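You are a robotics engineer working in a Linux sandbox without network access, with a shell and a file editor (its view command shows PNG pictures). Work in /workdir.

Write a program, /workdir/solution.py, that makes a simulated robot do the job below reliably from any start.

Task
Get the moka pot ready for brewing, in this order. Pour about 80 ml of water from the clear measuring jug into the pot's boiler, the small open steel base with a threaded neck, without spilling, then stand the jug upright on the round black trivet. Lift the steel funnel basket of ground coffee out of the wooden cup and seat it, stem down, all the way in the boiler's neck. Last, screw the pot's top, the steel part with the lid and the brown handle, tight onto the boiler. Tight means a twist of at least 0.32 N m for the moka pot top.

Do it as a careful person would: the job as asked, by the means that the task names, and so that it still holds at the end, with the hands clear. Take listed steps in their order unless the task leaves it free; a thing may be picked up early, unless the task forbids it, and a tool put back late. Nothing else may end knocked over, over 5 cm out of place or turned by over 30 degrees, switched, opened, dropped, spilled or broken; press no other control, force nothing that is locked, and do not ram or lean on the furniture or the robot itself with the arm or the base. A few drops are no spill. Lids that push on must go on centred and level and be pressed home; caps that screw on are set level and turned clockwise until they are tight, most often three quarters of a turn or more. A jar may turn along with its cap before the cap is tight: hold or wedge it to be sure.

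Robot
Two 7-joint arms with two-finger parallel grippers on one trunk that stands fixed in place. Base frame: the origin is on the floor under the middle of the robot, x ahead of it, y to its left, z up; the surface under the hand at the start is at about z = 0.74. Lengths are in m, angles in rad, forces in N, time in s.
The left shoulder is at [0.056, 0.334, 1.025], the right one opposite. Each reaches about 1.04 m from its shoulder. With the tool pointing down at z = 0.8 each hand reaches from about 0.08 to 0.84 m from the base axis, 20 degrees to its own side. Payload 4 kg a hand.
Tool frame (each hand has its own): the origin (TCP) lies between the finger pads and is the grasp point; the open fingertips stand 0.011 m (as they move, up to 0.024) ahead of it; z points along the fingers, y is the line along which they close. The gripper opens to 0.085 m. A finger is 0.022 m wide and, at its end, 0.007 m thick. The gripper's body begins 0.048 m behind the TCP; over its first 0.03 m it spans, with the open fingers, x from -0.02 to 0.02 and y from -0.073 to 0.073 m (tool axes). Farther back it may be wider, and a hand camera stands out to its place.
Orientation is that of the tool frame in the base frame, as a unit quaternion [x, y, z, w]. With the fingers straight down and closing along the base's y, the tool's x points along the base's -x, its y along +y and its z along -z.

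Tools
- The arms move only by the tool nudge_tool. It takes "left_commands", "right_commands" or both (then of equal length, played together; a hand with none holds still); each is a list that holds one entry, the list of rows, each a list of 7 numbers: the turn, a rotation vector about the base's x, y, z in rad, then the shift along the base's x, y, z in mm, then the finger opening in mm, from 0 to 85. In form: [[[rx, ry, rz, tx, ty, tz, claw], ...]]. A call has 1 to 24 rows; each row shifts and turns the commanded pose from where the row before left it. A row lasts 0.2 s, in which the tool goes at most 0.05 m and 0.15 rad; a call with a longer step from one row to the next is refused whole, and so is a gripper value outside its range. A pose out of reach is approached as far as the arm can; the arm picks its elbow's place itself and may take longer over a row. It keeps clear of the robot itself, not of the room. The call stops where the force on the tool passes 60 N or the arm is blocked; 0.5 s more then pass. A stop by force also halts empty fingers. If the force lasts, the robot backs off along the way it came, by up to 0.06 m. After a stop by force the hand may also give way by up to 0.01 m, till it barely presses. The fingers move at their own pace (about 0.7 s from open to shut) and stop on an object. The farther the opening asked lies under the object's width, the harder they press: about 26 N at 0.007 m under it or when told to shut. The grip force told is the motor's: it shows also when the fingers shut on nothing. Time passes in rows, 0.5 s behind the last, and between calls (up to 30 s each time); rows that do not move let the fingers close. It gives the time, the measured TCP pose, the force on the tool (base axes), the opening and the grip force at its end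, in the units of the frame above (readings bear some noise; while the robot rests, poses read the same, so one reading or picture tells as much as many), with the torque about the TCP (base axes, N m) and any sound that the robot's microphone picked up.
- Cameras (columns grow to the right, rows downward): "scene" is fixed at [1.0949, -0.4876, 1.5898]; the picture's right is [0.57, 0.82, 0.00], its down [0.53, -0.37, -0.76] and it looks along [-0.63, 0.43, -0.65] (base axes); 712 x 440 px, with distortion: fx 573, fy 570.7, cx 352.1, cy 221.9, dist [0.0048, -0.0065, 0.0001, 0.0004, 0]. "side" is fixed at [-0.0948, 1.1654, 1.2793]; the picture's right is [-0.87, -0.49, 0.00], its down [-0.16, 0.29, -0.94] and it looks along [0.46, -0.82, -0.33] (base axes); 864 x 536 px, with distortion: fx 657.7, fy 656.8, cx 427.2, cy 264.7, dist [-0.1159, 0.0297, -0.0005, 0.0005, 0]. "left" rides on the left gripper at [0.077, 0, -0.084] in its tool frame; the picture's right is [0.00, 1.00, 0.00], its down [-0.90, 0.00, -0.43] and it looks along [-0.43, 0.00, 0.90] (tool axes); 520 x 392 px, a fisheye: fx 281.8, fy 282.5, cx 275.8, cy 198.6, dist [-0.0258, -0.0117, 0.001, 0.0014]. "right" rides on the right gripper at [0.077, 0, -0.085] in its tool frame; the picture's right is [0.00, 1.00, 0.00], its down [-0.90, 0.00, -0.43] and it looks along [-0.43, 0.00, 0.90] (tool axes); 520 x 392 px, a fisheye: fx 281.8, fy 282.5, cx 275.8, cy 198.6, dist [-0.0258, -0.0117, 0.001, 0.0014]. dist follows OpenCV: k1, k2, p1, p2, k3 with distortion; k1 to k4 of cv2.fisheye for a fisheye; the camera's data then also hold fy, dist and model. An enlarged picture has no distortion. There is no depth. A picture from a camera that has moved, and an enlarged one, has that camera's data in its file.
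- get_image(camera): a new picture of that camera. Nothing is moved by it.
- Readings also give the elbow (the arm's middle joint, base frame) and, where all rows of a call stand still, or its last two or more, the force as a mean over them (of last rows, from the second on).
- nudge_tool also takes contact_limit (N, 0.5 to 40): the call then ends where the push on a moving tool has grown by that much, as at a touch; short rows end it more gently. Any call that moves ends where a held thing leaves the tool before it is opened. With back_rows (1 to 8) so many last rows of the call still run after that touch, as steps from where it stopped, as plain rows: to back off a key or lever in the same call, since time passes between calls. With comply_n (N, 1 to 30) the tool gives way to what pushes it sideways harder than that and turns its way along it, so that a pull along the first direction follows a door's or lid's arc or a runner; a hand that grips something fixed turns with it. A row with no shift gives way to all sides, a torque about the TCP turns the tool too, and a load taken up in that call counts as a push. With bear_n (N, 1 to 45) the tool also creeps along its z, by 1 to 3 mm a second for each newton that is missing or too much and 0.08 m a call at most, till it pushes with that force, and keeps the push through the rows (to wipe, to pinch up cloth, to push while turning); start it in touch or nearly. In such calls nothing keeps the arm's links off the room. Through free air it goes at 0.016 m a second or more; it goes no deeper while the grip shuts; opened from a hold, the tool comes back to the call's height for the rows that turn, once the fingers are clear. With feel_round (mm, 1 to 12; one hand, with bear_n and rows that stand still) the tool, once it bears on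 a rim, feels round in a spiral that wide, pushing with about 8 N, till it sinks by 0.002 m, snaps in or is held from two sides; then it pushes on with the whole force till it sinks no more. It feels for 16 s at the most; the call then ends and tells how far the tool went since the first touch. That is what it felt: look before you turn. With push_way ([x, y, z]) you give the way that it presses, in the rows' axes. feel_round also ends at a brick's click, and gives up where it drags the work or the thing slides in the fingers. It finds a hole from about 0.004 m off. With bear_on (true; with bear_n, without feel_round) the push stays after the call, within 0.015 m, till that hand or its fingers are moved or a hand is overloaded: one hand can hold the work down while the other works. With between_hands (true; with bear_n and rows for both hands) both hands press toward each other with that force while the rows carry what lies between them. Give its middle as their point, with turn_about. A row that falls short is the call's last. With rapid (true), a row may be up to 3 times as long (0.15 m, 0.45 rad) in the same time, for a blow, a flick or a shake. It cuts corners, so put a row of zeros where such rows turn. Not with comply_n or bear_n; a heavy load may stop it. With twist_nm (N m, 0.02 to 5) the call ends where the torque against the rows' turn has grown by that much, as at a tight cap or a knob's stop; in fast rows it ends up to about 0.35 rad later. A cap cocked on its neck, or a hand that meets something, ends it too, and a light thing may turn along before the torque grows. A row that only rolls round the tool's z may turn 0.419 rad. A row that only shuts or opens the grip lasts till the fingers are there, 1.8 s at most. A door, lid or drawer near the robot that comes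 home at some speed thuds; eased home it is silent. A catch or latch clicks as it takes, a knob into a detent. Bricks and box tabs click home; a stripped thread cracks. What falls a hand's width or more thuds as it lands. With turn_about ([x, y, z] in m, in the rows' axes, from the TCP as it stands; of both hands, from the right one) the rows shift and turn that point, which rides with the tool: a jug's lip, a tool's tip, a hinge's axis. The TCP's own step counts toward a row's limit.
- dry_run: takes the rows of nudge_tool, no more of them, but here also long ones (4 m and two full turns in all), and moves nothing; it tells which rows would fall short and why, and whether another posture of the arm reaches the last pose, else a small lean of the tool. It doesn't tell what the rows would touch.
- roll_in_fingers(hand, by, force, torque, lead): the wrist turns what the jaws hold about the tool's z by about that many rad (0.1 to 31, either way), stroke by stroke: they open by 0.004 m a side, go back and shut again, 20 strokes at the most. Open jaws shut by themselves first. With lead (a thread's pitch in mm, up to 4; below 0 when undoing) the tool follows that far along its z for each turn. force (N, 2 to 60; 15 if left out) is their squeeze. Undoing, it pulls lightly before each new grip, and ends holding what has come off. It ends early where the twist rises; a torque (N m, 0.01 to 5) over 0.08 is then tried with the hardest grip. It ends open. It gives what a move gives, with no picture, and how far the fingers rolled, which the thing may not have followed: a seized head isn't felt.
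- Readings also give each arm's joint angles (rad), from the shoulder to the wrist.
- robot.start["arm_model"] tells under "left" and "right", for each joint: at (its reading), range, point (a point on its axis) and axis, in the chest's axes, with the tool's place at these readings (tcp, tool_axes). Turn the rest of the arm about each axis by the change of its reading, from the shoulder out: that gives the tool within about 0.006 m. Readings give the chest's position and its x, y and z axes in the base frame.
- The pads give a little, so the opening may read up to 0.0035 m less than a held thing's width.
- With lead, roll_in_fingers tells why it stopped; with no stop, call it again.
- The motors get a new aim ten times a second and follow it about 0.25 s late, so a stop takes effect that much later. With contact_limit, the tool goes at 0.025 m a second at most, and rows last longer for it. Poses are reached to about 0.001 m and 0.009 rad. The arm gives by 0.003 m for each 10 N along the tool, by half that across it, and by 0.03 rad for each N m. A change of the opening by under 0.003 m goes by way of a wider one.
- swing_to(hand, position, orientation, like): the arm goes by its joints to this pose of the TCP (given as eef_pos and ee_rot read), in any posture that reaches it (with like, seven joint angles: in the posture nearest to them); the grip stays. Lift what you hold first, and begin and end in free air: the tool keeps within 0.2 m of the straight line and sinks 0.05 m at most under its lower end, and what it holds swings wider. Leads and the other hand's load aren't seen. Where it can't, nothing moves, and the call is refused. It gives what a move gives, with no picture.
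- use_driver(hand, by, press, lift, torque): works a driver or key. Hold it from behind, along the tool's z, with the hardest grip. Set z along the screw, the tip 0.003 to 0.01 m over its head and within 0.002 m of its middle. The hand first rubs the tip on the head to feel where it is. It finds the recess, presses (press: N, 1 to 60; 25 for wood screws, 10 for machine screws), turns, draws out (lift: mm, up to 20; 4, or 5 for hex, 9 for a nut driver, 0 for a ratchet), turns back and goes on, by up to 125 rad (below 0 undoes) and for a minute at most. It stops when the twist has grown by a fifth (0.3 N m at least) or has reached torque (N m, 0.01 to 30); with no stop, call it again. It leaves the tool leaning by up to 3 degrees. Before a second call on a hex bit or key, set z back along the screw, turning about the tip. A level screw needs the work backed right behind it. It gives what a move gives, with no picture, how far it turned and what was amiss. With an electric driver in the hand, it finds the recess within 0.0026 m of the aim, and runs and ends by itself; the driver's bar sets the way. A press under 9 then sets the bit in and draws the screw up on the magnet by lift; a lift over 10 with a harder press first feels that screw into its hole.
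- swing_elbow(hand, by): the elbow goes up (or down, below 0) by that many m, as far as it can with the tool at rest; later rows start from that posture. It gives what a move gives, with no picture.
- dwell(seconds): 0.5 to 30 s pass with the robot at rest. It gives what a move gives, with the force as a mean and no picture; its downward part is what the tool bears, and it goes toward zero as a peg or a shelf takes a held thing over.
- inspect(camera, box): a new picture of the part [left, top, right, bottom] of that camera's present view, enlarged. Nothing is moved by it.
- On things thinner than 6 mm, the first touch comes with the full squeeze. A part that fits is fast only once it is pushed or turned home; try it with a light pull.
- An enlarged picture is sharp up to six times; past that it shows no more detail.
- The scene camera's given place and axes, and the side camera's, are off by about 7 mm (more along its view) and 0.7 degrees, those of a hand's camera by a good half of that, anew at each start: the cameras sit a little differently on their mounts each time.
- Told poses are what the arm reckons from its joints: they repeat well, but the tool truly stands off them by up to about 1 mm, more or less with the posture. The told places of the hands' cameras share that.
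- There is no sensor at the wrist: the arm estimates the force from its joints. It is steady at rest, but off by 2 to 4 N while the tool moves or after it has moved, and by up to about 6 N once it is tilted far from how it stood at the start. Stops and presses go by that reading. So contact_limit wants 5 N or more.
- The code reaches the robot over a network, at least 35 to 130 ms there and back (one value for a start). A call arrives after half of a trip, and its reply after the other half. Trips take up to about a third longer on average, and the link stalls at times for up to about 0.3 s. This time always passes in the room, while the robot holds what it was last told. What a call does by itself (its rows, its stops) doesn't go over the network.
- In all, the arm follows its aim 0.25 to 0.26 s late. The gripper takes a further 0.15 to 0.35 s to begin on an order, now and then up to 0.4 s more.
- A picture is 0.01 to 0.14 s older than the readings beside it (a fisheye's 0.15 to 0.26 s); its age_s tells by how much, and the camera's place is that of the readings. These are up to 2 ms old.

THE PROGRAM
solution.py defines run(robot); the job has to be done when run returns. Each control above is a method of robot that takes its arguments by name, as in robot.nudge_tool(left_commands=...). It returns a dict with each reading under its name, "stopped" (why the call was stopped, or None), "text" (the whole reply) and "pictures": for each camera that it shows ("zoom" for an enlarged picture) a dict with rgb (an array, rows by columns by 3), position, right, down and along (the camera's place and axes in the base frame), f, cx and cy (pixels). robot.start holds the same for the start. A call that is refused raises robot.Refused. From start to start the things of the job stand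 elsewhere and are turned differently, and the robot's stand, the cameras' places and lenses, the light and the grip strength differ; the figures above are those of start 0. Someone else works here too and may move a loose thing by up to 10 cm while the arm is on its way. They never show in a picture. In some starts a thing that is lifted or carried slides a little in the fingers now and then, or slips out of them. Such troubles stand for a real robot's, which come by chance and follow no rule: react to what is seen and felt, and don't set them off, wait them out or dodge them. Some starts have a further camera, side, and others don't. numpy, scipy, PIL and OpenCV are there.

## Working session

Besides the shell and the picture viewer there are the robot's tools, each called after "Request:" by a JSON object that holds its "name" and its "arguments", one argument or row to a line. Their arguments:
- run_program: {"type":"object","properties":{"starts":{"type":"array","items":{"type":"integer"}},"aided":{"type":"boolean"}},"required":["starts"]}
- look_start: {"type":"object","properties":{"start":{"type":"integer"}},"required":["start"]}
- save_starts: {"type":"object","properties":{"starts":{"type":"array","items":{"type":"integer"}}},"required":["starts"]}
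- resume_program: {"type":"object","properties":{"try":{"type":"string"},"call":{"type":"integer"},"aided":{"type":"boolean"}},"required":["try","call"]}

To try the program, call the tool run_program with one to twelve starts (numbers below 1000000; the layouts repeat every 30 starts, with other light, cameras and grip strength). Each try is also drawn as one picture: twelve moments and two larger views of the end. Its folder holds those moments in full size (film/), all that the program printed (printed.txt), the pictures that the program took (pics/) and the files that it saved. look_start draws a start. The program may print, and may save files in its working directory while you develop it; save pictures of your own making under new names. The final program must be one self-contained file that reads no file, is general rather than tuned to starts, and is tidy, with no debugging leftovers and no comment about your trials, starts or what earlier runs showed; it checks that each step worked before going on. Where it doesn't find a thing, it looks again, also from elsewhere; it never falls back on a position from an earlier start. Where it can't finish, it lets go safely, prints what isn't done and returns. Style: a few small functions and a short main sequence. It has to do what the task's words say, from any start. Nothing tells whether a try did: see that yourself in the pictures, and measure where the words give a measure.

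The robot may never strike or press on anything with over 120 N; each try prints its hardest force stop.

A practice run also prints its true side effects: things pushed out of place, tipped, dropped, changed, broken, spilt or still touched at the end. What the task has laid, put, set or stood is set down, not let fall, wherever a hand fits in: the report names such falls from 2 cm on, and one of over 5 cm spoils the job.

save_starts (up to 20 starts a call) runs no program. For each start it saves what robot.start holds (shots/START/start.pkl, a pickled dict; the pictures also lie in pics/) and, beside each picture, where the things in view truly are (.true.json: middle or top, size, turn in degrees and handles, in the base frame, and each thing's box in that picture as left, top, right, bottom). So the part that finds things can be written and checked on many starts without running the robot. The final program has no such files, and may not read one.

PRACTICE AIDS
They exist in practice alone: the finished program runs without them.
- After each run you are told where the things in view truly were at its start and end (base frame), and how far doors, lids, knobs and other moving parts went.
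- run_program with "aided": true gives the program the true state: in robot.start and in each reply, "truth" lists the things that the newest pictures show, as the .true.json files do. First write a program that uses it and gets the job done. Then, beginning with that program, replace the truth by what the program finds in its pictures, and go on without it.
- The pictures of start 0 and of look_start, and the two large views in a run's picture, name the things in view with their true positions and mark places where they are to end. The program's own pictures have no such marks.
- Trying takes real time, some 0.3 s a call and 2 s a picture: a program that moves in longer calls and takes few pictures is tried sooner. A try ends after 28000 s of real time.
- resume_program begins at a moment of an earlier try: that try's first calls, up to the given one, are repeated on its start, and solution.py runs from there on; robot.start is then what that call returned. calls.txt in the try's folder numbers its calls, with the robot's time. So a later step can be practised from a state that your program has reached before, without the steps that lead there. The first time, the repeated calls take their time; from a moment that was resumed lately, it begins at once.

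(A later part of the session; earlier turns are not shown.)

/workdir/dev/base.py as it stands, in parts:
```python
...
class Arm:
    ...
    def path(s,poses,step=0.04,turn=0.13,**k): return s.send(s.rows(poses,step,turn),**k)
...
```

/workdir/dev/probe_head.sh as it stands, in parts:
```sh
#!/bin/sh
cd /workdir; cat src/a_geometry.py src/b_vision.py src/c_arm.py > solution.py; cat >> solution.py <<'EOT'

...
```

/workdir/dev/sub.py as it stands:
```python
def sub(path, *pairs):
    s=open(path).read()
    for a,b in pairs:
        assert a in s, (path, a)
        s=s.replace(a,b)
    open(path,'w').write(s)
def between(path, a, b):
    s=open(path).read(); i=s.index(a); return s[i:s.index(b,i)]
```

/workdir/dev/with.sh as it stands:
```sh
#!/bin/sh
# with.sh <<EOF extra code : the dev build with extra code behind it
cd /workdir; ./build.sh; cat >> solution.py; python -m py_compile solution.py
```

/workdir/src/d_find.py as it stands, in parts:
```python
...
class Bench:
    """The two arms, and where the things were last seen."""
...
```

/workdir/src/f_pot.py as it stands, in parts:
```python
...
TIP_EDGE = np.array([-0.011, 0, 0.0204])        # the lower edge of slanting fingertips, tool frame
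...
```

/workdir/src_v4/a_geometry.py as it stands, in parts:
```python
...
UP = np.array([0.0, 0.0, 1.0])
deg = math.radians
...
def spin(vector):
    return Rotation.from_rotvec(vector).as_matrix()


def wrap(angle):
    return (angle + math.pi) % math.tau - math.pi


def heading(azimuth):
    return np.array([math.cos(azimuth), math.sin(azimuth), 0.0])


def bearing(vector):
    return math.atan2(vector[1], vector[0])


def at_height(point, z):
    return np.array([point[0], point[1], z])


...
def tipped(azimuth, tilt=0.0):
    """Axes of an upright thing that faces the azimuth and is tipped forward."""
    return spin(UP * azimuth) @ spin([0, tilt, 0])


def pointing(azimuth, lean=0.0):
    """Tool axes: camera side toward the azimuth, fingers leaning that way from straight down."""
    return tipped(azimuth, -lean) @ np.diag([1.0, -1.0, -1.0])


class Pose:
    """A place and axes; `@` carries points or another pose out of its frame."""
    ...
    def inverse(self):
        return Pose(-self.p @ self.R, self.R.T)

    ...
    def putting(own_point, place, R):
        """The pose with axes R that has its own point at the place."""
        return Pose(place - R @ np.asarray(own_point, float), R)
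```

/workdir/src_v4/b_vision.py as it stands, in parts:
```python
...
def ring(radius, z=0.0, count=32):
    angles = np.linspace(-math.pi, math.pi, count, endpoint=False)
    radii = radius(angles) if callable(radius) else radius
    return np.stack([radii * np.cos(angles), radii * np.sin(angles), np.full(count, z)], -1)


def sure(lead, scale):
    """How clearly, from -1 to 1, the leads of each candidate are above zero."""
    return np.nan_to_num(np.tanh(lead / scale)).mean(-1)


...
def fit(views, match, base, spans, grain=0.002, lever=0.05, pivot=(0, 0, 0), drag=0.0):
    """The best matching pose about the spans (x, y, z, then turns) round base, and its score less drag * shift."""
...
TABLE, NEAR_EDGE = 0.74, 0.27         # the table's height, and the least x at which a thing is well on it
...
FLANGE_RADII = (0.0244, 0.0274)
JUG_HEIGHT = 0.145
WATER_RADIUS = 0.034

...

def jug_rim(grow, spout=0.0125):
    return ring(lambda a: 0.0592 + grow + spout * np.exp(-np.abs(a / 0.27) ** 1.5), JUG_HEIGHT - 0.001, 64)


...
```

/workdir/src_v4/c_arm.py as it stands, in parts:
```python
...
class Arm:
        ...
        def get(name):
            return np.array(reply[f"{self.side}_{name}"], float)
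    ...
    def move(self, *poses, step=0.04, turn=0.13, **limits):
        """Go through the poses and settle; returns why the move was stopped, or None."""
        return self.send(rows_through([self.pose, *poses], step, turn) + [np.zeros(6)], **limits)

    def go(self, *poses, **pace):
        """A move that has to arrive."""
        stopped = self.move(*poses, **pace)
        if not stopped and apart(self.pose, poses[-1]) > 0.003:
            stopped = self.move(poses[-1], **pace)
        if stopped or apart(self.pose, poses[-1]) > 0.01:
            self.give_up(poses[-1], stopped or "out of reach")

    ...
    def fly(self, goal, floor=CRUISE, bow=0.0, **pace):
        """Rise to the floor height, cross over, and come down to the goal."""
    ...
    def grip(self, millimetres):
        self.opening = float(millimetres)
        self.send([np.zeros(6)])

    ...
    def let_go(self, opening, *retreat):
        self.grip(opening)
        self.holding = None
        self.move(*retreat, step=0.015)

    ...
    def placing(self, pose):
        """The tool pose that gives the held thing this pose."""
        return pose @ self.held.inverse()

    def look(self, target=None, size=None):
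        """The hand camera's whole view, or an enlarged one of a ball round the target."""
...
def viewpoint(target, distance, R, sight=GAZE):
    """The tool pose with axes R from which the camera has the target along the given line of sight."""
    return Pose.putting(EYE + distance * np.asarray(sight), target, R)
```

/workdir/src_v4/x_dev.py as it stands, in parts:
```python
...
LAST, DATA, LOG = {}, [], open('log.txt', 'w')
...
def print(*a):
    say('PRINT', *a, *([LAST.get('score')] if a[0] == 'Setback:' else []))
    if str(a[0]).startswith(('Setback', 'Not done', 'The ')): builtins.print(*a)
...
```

View /tmp/m.png

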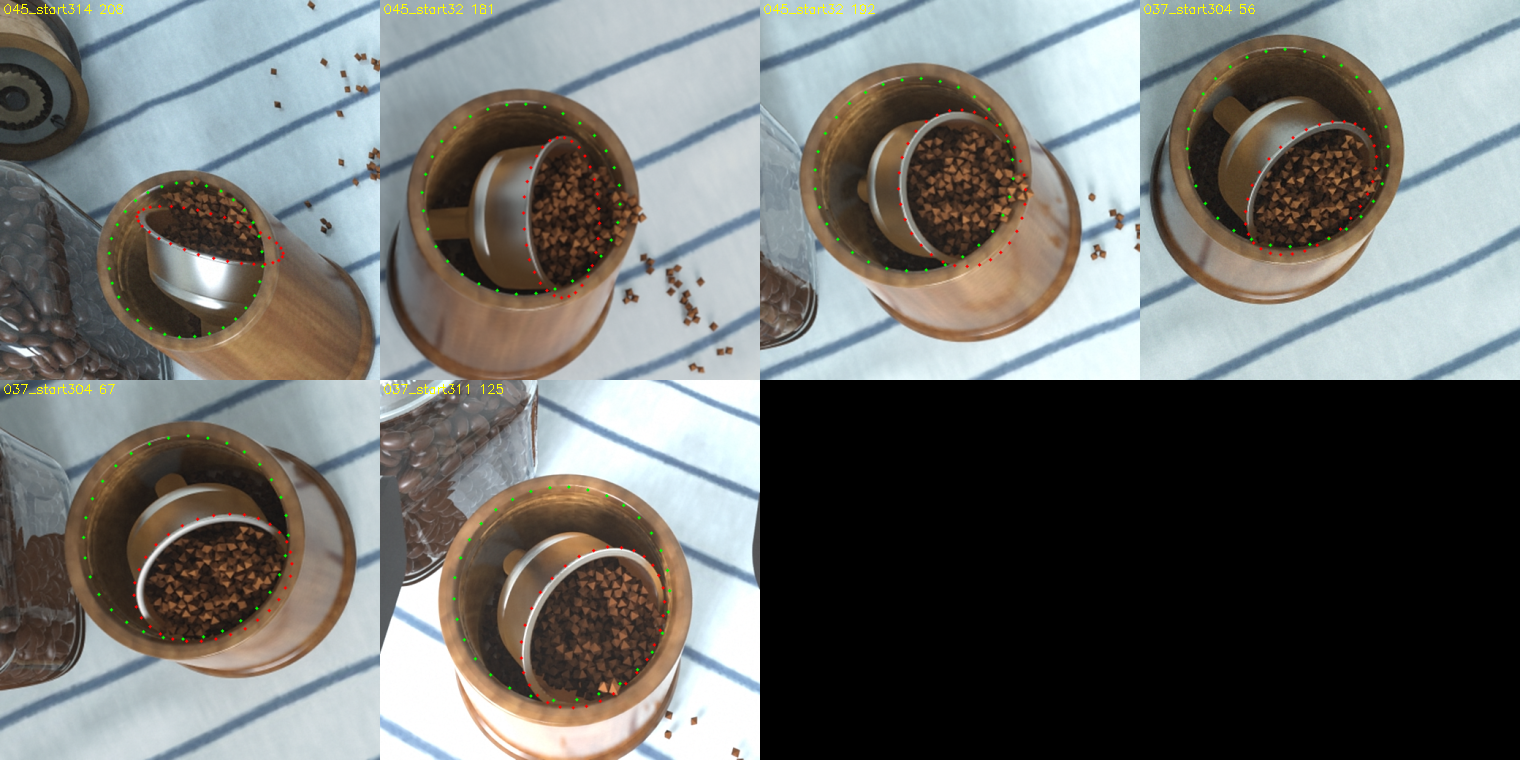

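```bash
cd /workdir; python - <<'E'
import sys; sys.path.insert(0,'dev')
from sub import *
sub('src/b_vision.py',
 ('''JUG_HEIGHT = 0.145
''','''CUP_RADIUS, CUP_HEIGHT = 0.035, 0.076
LYING = Pose([0.0165, 0, -0.0065], tipped(0, deg(54)))      # the funnel fallen over in its cup, from the cup's mouth
JUG_HEIGHT = 0.145
'''),
 ('''def jug_rim(''','''def match_lying_funnel(see, grain):
    """The cup's rim round its shaded inside, and the raised half of the flange; origin in the cup's mouth."""
    within, flange = (np.tensordot([1, -3], see(LYING @ -ring(FLANGE_RADII[0] + more, 0, 60)[17:44]), 1)
                      for more in (-grain, min(grain, 0.0015)))
    shade, rim = (see(ring(CUP_RADIUS + side * grain))[0] for side in (-1, 1))
    return (sure(flange - within, 0.7) + sure(rim - shade, 0.4)) / 2


def jug_rim('''))
E
cat > dev/resume_head.py <<'E'
def resumed(robot, funnel, mount=None):
    robot.start['pictures'] = {s: robot.get_image(camera=s)['pictures'][s] for s in ('left', 'right')}
    b = Bench(robot); b.lost = set(); f = np.array([*funnel, 0.828])
    b.places = {'funnel': Pose(f), 'top': Pose(at_height(f - [0.217, 0.257, 0], 0.832), tipped(deg(90))), 'jar': Pose(at_height(f + [-0.016, 0.101, 0], 0.871))}
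    if mount: b.right.mount = Pose(np.array(mount[0]) / 1000, spin(np.radians(mount[1])))
    b.right.wrist_flipped = True
    return b
def show(tag=''):
    arm = LAST['bench'].right; arm.look()
    f, c = LAST['coffee funnel basket'], LAST.get('wooden grounds cup', {})
    builtins.print(tag, 'funnel', f['centre'], f['tilt'], f['yaw'], 'cup', c.get('centre'), c.get('yaw'), 'w', arm.width, 'F', arm.force.round(0))
E
cat > /tmp/exp.py <<'E'
def look_in(bench):
    arm, cup = bench.right, at_height(bench.places["funnel"].p, TABLE + CUP_HEIGHT)
    way = bearing(cup - arm.shoulder) + deg(25)
    arm.fly(viewpoint(cup, 0.24, pointing(way, deg(50))), floor=0.9)
    seen, score = fit([arm.look(cup, 0.07)], match_lying_funnel, Pose(cup), [0.026, 0.026, 0, 0, 0, math.pi], lever=0.02)
    builtins.print('seen', round(score, 2), seen.p, round(math.degrees(bearing(seen.R[:, 0]))))
    return seen, way
def swivel(arm, cup, angle, R):
    arm.grip(0)
    lead = math.copysign(deg(45), angle)
    arc = [Pose.putting(TIP_EDGE, cup @ (0.027 * heading(a) + 0.003 * UP), R) for a in np.linspace(0, lead + angle, 16)]
    arm.go(arc[0] + 0.03 * UP, step=0.02)
    builtins.print(arm.move(*arc, step=0.005, contact_limit=12))
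    show('swivelled')
    arm.move(arm.pose + 0.04 * UP)
def _run(robot):
    b = resumed(robot, (0.746, 0.107), ([-3.3, -0.1, 1.8], [0.02, -0.2, 0.09])); arm = b.right
    arm.grip(85)
    for target in (120, None, None):
        cup, way = look_in(b); show()
        angle = deg(target) if target else wrap(way + math.pi - bearing(cup.R[:, 0]))
        builtins.print('angle', math.degrees(angle))
        if abs(angle) < deg(8): break
        swivel(arm, cup, angle, pointing(way, deg(50))); arm.grip(85)
    cup, way = look_in(b)
    way = bearing(-cup.R[:, 0]); arm.grip(62)
    grasp = Pose.putting(TIP_EDGE, cup @ [0.0085, 0, 0.0015], pointing(way, deg(48)))
    arm.go(grasp + 0.03 * UP, step=0.02); builtins.print(arm.move(grasp, step=0.004, contact_limit=12))
    arm.grip(0); show('pinched')
    arm.held = arm.pose.inverse() @ cup @ LYING
    arm.move(arm.pose + 0.012 * UP, step=0.004); show('lifted')
    goal = cup @ Pose([0.010, 0, 0.0105], tipped(0, deg(24)))
    arm.move(arm.placing(goal + 0.006 * UP), step=0.004, turn=0.05); show('righted')
    builtins.print(arm.move(arm.placing(goal + -0.001 * UP), step=0.002, contact_limit=10)); show('down')
    arm.let_go(62, arm.pose + 0.05 * UP); robot.dwell(seconds=2); show('left')
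E
cat dev/resume_head.py /tmp/exp.py | dev/with.sh
```

```text
(no output)
```

Request:
{"name": "resume_program", "arguments": {
  "try": "037_start304",
  "call": 45,
  "aided": true
}}

```text
start 304: the program ran to its end; ended at 167 s after 52 calls; force stops 0; side effects: none; picture: runs/046_start304/film.png
truly, at the start (base frame, m): measuring jug middle [0.378, -0.146, 0.812], turned 171.0 degrees; moka boiler middle [0.32, 0.078, 0.771], turned 41.0 degrees; trivet top [0.317, 0.404, 0.754], turned 149.0 degrees; coffee funnel basket middle [0.742, 0.104, 0.8], turned -33.0 degrees; moka boiler neck top [0.318, 0.076, 0.746], turned 168.0 degrees; moka pot lid middle [0.53, -0.15, 0.836], turned to -0.0 degrees (shut 0.0, open 112.0); moka pot top middle [0.53, -0.131, 0.787], turned -90.0 degrees; steel measuring spoon middle [0.537, -0.332, 0.743], turned 75.0 degrees; jar lid middle [0.731, 0.208, 0.863], turned 8.0 degrees; trivet middle [0.317, 0.404, 0.747], turned 149.0 degrees; tall tumbler middle [0.71, -0.31, 0.798], turned -90.0 degrees; coffee bean jar middle [0.731, 0.208, 0.805], turned 8.0 degrees
truly, at the end (base frame, m): measuring jug middle [0.378, -0.146, 0.812], turned 171.0 degrees; moka boiler middle [0.32, 0.078, 0.771], turned 41.0 degrees; trivet top [0.317, 0.404, 0.754], turned 149.0 degrees; coffee funnel basket middle [0.754, 0.13, 0.793], turned -70.0 degrees; moka boiler neck top [0.318, 0.076, 0.746], turned 168.0 degrees; jar lid middle [0.73, 0.22, 0.863], turned 13.0 degrees; wooden grounds cup middle [0.747, 0.131, 0.778], turned -73.0 degrees; coffee bean jar middle [0.729, 0.221, 0.805], turned 13.0 degrees; striped tea towel middle [0.784, 0.079, 0.741], its own corners [[0.493, 0.147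, 0.741], [0.64, -0.18, 0.741], [1.084, 0.022, 0.741], [0.8, 0.202, 0.741]], 92% lying open; coffee mill head middle [0.864, 0.233, 0.784], turned 130.0 degrees; mill crank middle [0.955, 0.216, 0.76], turned to -0.0 degrees (shut 0.0, open 360.0); moka pot lid middle [0.53, -0.15, 0.836], turned to -0.0 degrees (shut 0.0, open 112.0); moka pot top middle [0.53, -0.131, 0.787], turned -90.0 degrees; lid middle [1.03, -0.16, 0.873], turned -102.0 degrees; chocolate syrup bottle middle [1.03, -0.16, 0.809], turned -102.0 degrees; tall tumbler middle [0.71, -0.31, 0.798], turned -90.0 degrees
truly, parts that move: moka pot lid turns from 0 (shut) to 112 (open) degrees: -0 at the start, -0 to -0 on the way, -0 at the end; mill crank turns from 0 (shut) to 360 (open) degrees: -0 at the start, -0 to -0 on the way, -0 at the end
seen 0.7 [0.7354 0.1016 0.816 ] -142
 funnel [0.742, 0.106, 0.792] 55 -41.0 cup [0.737, 0.101, 0.778] -70.0 w 0.0853 F [ 1.  0. -0.]
angle 119.99999999999999
None
swivelled funnel [0.756, 0.133, 0.794] 47 -10.0 cup [0.755, 0.125, 0.778] -41.0 w 0.0 F [ 1. -4.  3.]
seen 0.66 [0.7531 0.1241 0.816 ] -109
 funnel [0.757, 0.13, 0.792] 54 -9.0 cup [0.755, 0.124, 0.778] -41.0 w 0.085 F [2. 0. 1.]
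angle -13.554134883967677
None
swivelled funnel [0.757, 0.13, 0.792] 54 -10.0 cup [0.755, 0.124, 0.779] -42.0 w 0.0 F [2. 0. 0.]
seen 0.64 [0.7528 0.1245 0.816 ] -109
 funnel [0.757, 0.13, 0.792] 54 -10.0 cup [0.754, 0.124, 0.779] -42.0 w 0.0853 F [-1.  1. -0.]
angle -13.554134883967677
None
swivelled funnel [0.757, 0.13, 0.792] 54 -10.0 cup [0.754, 0.124, 0.779] -42.0 w 0.0 F [-0.  0.  0.]
seen 0.65 [0.753  0.1241 0.816 ] -110
None
pinched funnel [0.755, 0.139, 0.795] 45 -68.0 cup [0.748, 0.132, 0.778] -71.0 w 0.0047 F [-0. -2.  3.]
lifted funnel [0.756, 0.138, 0.801] 47 -70.0 cup [0.749, 0.132, 0.779] -70.0 w 0.0043 F [ 0. -1. -2.]
righted funnel [0.755, 0.133, 0.801] 39 -66.0 cup [0.748, 0.132, 0.778] -71.0 w 0.0043 F [ 1.  1. -1.]
None
down funnel [0.752, 0.131, 0.799] 40 -66.0 cup [0.747, 0.132, 0.778] -72.0 w 0.0043 F [ 0.  1. -1.]
left funnel [0.754, 0.13, 0.793] 53 -70.0 cup [0.747, 0.131, 0.778] -73.0 w 0.0619 F [ 0. -0.  0.]
```

```bash
cd /workdir; ls; wc -l src/*.py; cat src/a_geometry.py src/b_vision.py
```

```text
__pycache__
build.sh
dev
pics
runs
shots
solution.py
src
src_v1
src_v2
src_v3
src_v4
start0
   83 src/a_geometry.py
  228 src/b_vision.py
  227 src/c_arm.py
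  171 src/d_find.py
  260 src/e_jug.py
  373 src/f_pot.py
   94 src/x_dev.py
 1436 total
import math
from collections import namedtuple
from functools import partial

import cv2
import numpy as np
from scipy.optimize import least_squares
from scipy.spatial.transform import Rotation

UP = np.array([0.0, 0.0, 1.0])
deg = math.radians
norm = np.linalg.norm


class Setback(Exception):
    """A step did not work out."""


# ---------------------------------------------------------------- geometry

def spin(vector):
    return Rotation.from_rotvec(vector).as_matrix()


def wrap(angle):
    return (angle + math.pi) % math.tau - math.pi


def heading(azimuth):
    return np.array([math.cos(azimuth), math.sin(azimuth), 0.0])


def bearing(vector):
    return math.atan2(vector[1], vector[0])


def at_height(point, z):
    return np.array([point[0], point[1], z])


def nearby(*distances):
    """Level shifts: none, and by each distance in eight ways."""
    return [np.zeros(3)] + [far * heading(way * math.pi / 4) for far in distances for way in range(8)]


def tipped(azimuth, tilt=0.0):
    """Axes of an upright thing that faces the azimuth and is tipped forward."""
    return spin(UP * azimuth) @ spin([0, tilt, 0])


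def pointing(azimuth, lean=0.0):
    """Tool axes: camera side toward the azimuth, fingers leaning that way from straight down."""
    return tipped(azimuth, -lean) @ np.diag([1.0, -1.0, -1.0])


class Pose:
    """A place and axes; `@` carries points or another pose out of its frame."""

    def __init__(self, p=(0, 0, 0), R=np.eye(3)):
        self.p, self.R = np.array(p, float), np.array(R, float)

    def __matmul__(self, other):
        if isinstance(other, Pose):
            return Pose(self @ other.p, self.R @ other.R)
        return np.asarray(other, float) @ self.R.T + self.p

    def __add__(self, shift):
        return Pose(self.p + shift, self.R)

    def tilt(self):
        return math.acos(np.clip(self.R[2, 2], -1, 1))

    def upright(self, place):
        """An upright pose at the place that faces the same way."""
        return Pose(place, tipped(bearing(self.R[:, 0])))

    def inverse(self):
        return Pose(-self.p @ self.R, self.R.T)

    @staticmethod
    def putting(own_point, place, R):
        """The pose with axes R that has its own point at the place."""
        return Pose(place - R @ np.asarray(own_point, float), R)


# ---------------------------------------------------------------- pictures

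EYE = np.array([0.077, 0.0, -0.0845])       # a hand camera's place and line of sight, tool frame
GAZE = np.array([-0.4307, 0.0, 0.9025])
DROOP = math.atan2(-GAZE[0], GAZE[2])


class View:
    """A hand camera's picture as brightness and warmth (red against blue), read at points in space."""

    def __init__(self, picture, tool, mount=Pose()):
        axes = np.array([picture["right"], picture["down"], picture["along"]]).T
        self.picture, self.tool = picture, tool
        self.told = tool.inverse() @ Pose(picture["position"], Rotation.from_matrix(axes).as_matrix())
        self.pose = tool @ self.told @ mount
        rgb = picture["rgb"].astype(np.float32) + 6
        self.layers = np.dstack([np.log(rgb.mean(2)), (rgb[..., 0] - rgb[..., 2]) / rgb.sum(2)])

    def pixels(self, points):
        lens = self.picture
        x, y, z = np.moveaxis((self.pose.inverse() @ points).astype(np.float32), -1, 0)
        if lens.get("model") == "fisheye":
            off = np.hypot(x, y) + 1e-9
            angle = np.arctan2(off, z)
            scale = angle * np.polyval([*lens["dist"][::-1], 1], angle ** 2) / off
        else:
            scale = 1 / np.maximum(z, 1e-3)
        return lens["cx"] + lens["f"] * x * scale, lens["cy"] + lens.get("fy", lens["f"]) * y * scale

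    def reader(self, near, grain):
        """A function from points to (brightness, warmth), smoothed to the grain; NaN outside."""
        layers = cv2.GaussianBlur(self.layers, (0, 0),
                                  max(0.3, 0.4 * grain * self.picture["f"] / norm(near - self.pose.p)))

        def read(points):
            u, v = (np.atleast_2d(a).astype(np.float32) for a in self.pixels(points))
            return np.moveaxis(cv2.remap(layers, u, v, cv2.INTER_LINEAR, borderValue=(np.nan, np.nan)), -1, 0)
        return read


def ring(radius, z=0.0, count=32):
    angles = np.linspace(-math.pi, math.pi, count, endpoint=False)
    radii = radius(angles) if callable(radius) else radius
    return np.stack([radii * np.cos(angles), radii * np.sin(angles), np.full(count, z)], -1)


def sure(lead, scale):
    """How clearly, from -1 to 1, the leads of each candidate are above zero."""
    return np.nan_to_num(np.tanh(lead / scale)).mean(-1)


def rate(views, match, base, offsets, grain, pivot=(0, 0, 0)):
    """How well the pictures match a thing at each offset (shift, turn about the pivot) from base."""
    scores = np.zeros(len(offsets))
    for view in views:
        read = view.reader(base.p, grain)
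        for first in range(0, len(offsets), 4000):
            part = offsets[first:first + 4000]
            turns = (base.R @ spin(part[:, 3:])).transpose(0, 2, 1)
            places = (base @ (part[:, :3] + pivot))[:, None]
            scores[first:first + 4000] += match(lambda points: read((points - pivot) @ turns + places), grain)
    return scores / len(views)


def lattice(counts, steps):
    axes = [np.arange(-count, count + 1) * step for count, step in zip(counts, steps)]
    return np.stack(np.meshgrid(*axes, indexing="ij"), -1).reshape(-1, 6)


def fit(views, match, base, spans, grain=0.002, lever=0.05, pivot=(0, 0, 0), drag=0.0):
    """The best matching pose about the spans (x, y, z, then turns) round base, and its score less drag * shift."""
    spans, best, pivot = np.array(spans, float), np.zeros(6), np.array(pivot, float)
    units = np.array([1, 1, 1, 1 / lever, 1 / lever, 1 / lever])
    counts, step = np.ceil(spans / (grain * units)), grain
    for _ in range(12):
        offsets = best + lattice(counts, step * units)
        scores = rate(views, match, base, offsets, max(step, 0.0006), pivot) - drag * norm(offsets[:, :3], axis=1)
        moved, best = np.abs((offsets[scores.argmax()] - best) / units).max(), offsets[scores.argmax()]
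        if moved < (counts.max() - 0.5) * step:
            step /= 2
        if step < 0.0001:
            break
        counts = (spans > 0) * 2
    return base @ Pose.putting(pivot, best[:3] + pivot, spin(best[3:])), scores.max()


def true_mount(views, necks):
    """How a camera sits off its told pose, from where it saw the boiler's neck in several views."""
    rays = [view.pose.inverse() @ neck for view, neck in zip(views, necks)]

    def misfit(guess):
        mount, neck = Pose(guess[:3], spin(guess[3:6])), [*guess[6:], TABLE + BOILER_HEIGHT]
        misses = [np.cross((view.tool @ view.told @ mount).inverse() @ neck, ray / norm(ray))
                  for view, ray in zip(views, rays)]
        return np.r_[np.ravel(misses) / 0.0005, guess[:3] / 0.003, guess[3:6] / 0.006]
    result = least_squares(misfit, np.r_[np.zeros(6), necks[0][:2]], x_scale=0.001)
    return Pose(result.x[:3], spin(result.x[3:6])), np.abs(result.fun[:-6]).max() * 0.0005


# ---------------------------------------------------------------- the things and how they look
# Each match takes `see` (points in the thing's frame -> brightness, warmth) and the grain in metres.

TABLE, NEAR_EDGE = 0.74, 0.27         # the table's height, and the least x at which a thing is well on it
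NECK_RADIUS, BOILER_HEIGHT = 0.026, 0.0615
TRIVET_RADIUS, TRIVET_HEIGHT = 0.072, 0.014
LID_RADIUS, LID_HEIGHT = 0.0408, 0.092
FLANGE_RADII = (0.0244, 0.0274)
CUP_RADIUS, CUP_HEIGHT = 0.035, 0.076
LYING = Pose([0.0165, 0, -0.0065], tipped(0, deg(54)))      # the funnel fallen over in its cup, from the cup's mouth
JUG_HEIGHT = 0.145
WATER_RADIUS = 0.034


def match_neck(see, grain):
    """The boiler's bright rim round its darker inside; origin in the middle of the rim."""
    return sure(see(ring(NECK_RADIUS + grain))[0] - see(ring(NECK_RADIUS - grain))[0], 0.9)


def match_near_neck(see, grain):
    """From close above: the half of the rim that faces x, whose dark top ends at the bright thread."""
    inner, outer = (see(ring(0.0275 + side * grain, 0, 48)[13:36])[0] for side in (-1, 1))
    return sure(outer - inner, 0.9)


def match_boiler(see, grain):
    inside, shoulder = see(ring(0.014, 0, 12)), see(ring(0.032, -0.016, 12))
    table = see(ring(0.06, -BOILER_HEIGHT, 12))
    return (3 * match_neck(see, grain) + sure(table[1] - inside[1], 0.06)
            + sure(shoulder[0] - inside[0], 0.5) + sure(table[0] - inside[0] + 0.2, 0.3)) / 6


def match_trivet(see, grain):
    """A colourless slatted disc on the wood; origin in the middle of its top."""
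    edge, table = (see(ring(TRIVET_RADIUS + side * (grain + 0.001), -0.003)) for side in (-1, 1))
    slats = see(ring(0.045))
    return np.minimum(sure(table[1] - edge[1] + 0.1 * (table[0] - edge[0]), 0.08),
                      0.6 + 0.4 * sure(0.1 - slats[1], 0.04))


def match_lid(see, grain):
    """A round steel lid; origin in the middle of its edge."""
    inner, outer = see(ring(LID_RADIUS - grain)), see(ring(LID_RADIUS + grain))
    return sure(np.abs(inner[0] - outer[0]) + 3 * (outer[1] - inner[1]), 0.6)


def match_top(see, grain):
    knob, steel = see(ring(0.0065, 0.024, 16)), see(ring(0.029, 0.003, 16))
    return (2 * match_lid(see, grain) + sure(knob[1] - steel[1], 0.08) + sure(0.07 - steel[1], 0.04)) / 4


def match_held_top(see, grain):
    """The lid and its dark knob as the camera of the hand that holds it sees them, x toward that camera."""
    inner, outer = (see(ring(0.0092 + side * grain, 0, 16) @ tipped(0, deg(56)).T + 0.0225 * UP) for side in (-1, 1))
    return (2 * match_lid(see, grain) + sure(outer[0] - inner[0], 0.4)) / 3


def match_top_handle(see, grain):
    """The top's steel arm and brown handle along its x, the spout opposite."""
    def stands_out(points, aside):
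        points = np.array(points)
        return see(points), (see(points + [0, aside, 0]) + see(points - [0, aside, 0])) / 2
    arm, beside_arm = stands_out([[x, 0, -0.001] for x in (0.044, 0.047, 0.05, 0.053)], 0.009)
    grip, beside_grip = stands_out([[x, 0, -0.004] for x in (0.06, 0.063, 0.066, 0.069)], 0.013)
    spout, beside_spout = stands_out([[x, 0, -0.003] for x in (-0.043, -0.045)], 0.02)
    return (sure(beside_arm[1] - arm[1], 0.1) + sure(0.07 - arm[1], 0.04) + sure(grip[1] - 0.07, 0.04)
            + sure(grip[1] - beside_grip[1], 0.1) + sure(beside_spout[0] - spout[0], 0.5)) / 5


def match_jar(see, grain):
    """A jar's plain bright lid; origin in the middle of its top."""
    inner, outer, middle = see(ring(0.042 - grain)), see(ring(0.046 + grain)), see(ring(0.02))
    return np.minimum(sure(inner[0] - outer[0], 0.3), sure(0.05 - middle[1], 0.03))


def match_funnel(see, grain):
    """A steel flange round brown grounds; origin in the middle of the flange."""
    low, high = FLANGE_RADII
    inset = min(grain, (high - low) / 2)
    within, inner, outer, beyond = (see(ring(r, 0, 40)) for r in (low - grain, low + inset, high - inset, high + grain))
    grounds = see(ring(0.014, 0, 40))
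    edges = (2 * sure(inner[0] - within[0], 0.7) + sure(np.abs(outer[0] - beyond[0]), 0.5)) / 3
    return np.minimum(edges, sure(grounds[1] - inner[1] - 0.08, 0.05))


def match_lying_funnel(see, grain):
    """The cup's rim round its shaded inside, and the raised half of the flange; origin in the cup's mouth."""
    within, flange = (np.tensordot([1, -3], see(LYING @ -ring(FLANGE_RADII[0] + more, 0, 60)[17:44]), 1)
                      for more in (-grain, min(grain, 0.0015)))
    shade, rim = (see(ring(CUP_RADIUS + side * grain))[0] for side in (-1, 1))
    return (sure(flange - within, 0.7) + sure(rim - shade, 0.4)) / 2


def jug_rim(grow, spout=0.0125):
    return ring(lambda a: 0.0592 + grow + spout * np.exp(-np.abs(a / 0.27) ** 1.5), JUG_HEIGHT - 0.001, 64)


def match_rim(see, grain, spout=0.0125):
    """The jug's rim, a dark and colourless line; origin under the jug's axis, x toward the spout."""
    wide = 0.0012 + 1.5 * grain
    line, inner, outer = (np.tensordot([1, 3], see(jug_rim(grow, spout)), 1) for grow in (0, -wide, wide))
    return sure(np.minimum(inner, outer) - line, 0.3)


def match_held_rim(see, grain):
    """The rim from low behind: a dark line at the back, and further on the edge of the paler glass."""
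    wide, forward = 0.0012 + 1.5 * grain, ring(1.0, 0, 64)[:, :1]
    line, inner, outer = (see(jug_rim(grow) + (0.001 + grow * forward) * UP) for grow in (0, -wide, wide))
    dark = np.minimum(*(np.tensordot([1, 3], beside - line, 1) for beside in (inner, outer)))
    return sure(np.where(forward[:, 0] < -0.5, dark, inner[0] - line[0] + 3 * (outer[1] - inner[1])), 0.4)


def match_jug(see, grain):
    water, table = see(ring(0.044, 0.033, 16)), see(ring(0.064, 0.033, 16))
    return (2 * match_rim(see, grain, 0) + sure(table[1] - water[1], 0.08)) / 3


def water_level(view, neck):
    """The water's height over the table, from its far edge against the boiler's dark wall; 0 where none shows."""
    eye, heights = view.pose.p, np.arange(0.004, 0.046, 0.00025)
    arc = ring(WATER_RADIUS, 0, 160)[50:111] @ tipped(bearing(neck - eye)).T
    edges = at_height(neck, TABLE) + arc + heights[:, None, None] * UP
    in_mouth = eye + (edges - eye) * (neck[2] - eye[2]) / (edges[..., 2:] - eye[2])
    hidden = norm(in_mouth - neck, axis=-1) > NECK_RADIUS - 0.0015
    profile = np.ma.median(np.ma.array(view.reader(neck, 0.0006)(edges)[0], mask=hidden), axis=1).filled(np.nan)
    steps = np.nan_to_num(np.correlate(profile, np.repeat([0.1, 0, -0.1], [10, 1, 10]), "valid"))
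    return heights[steps.argmax() + 10] if steps.max() > 0.3 and steps.argmax() > 2 else 0.0
```

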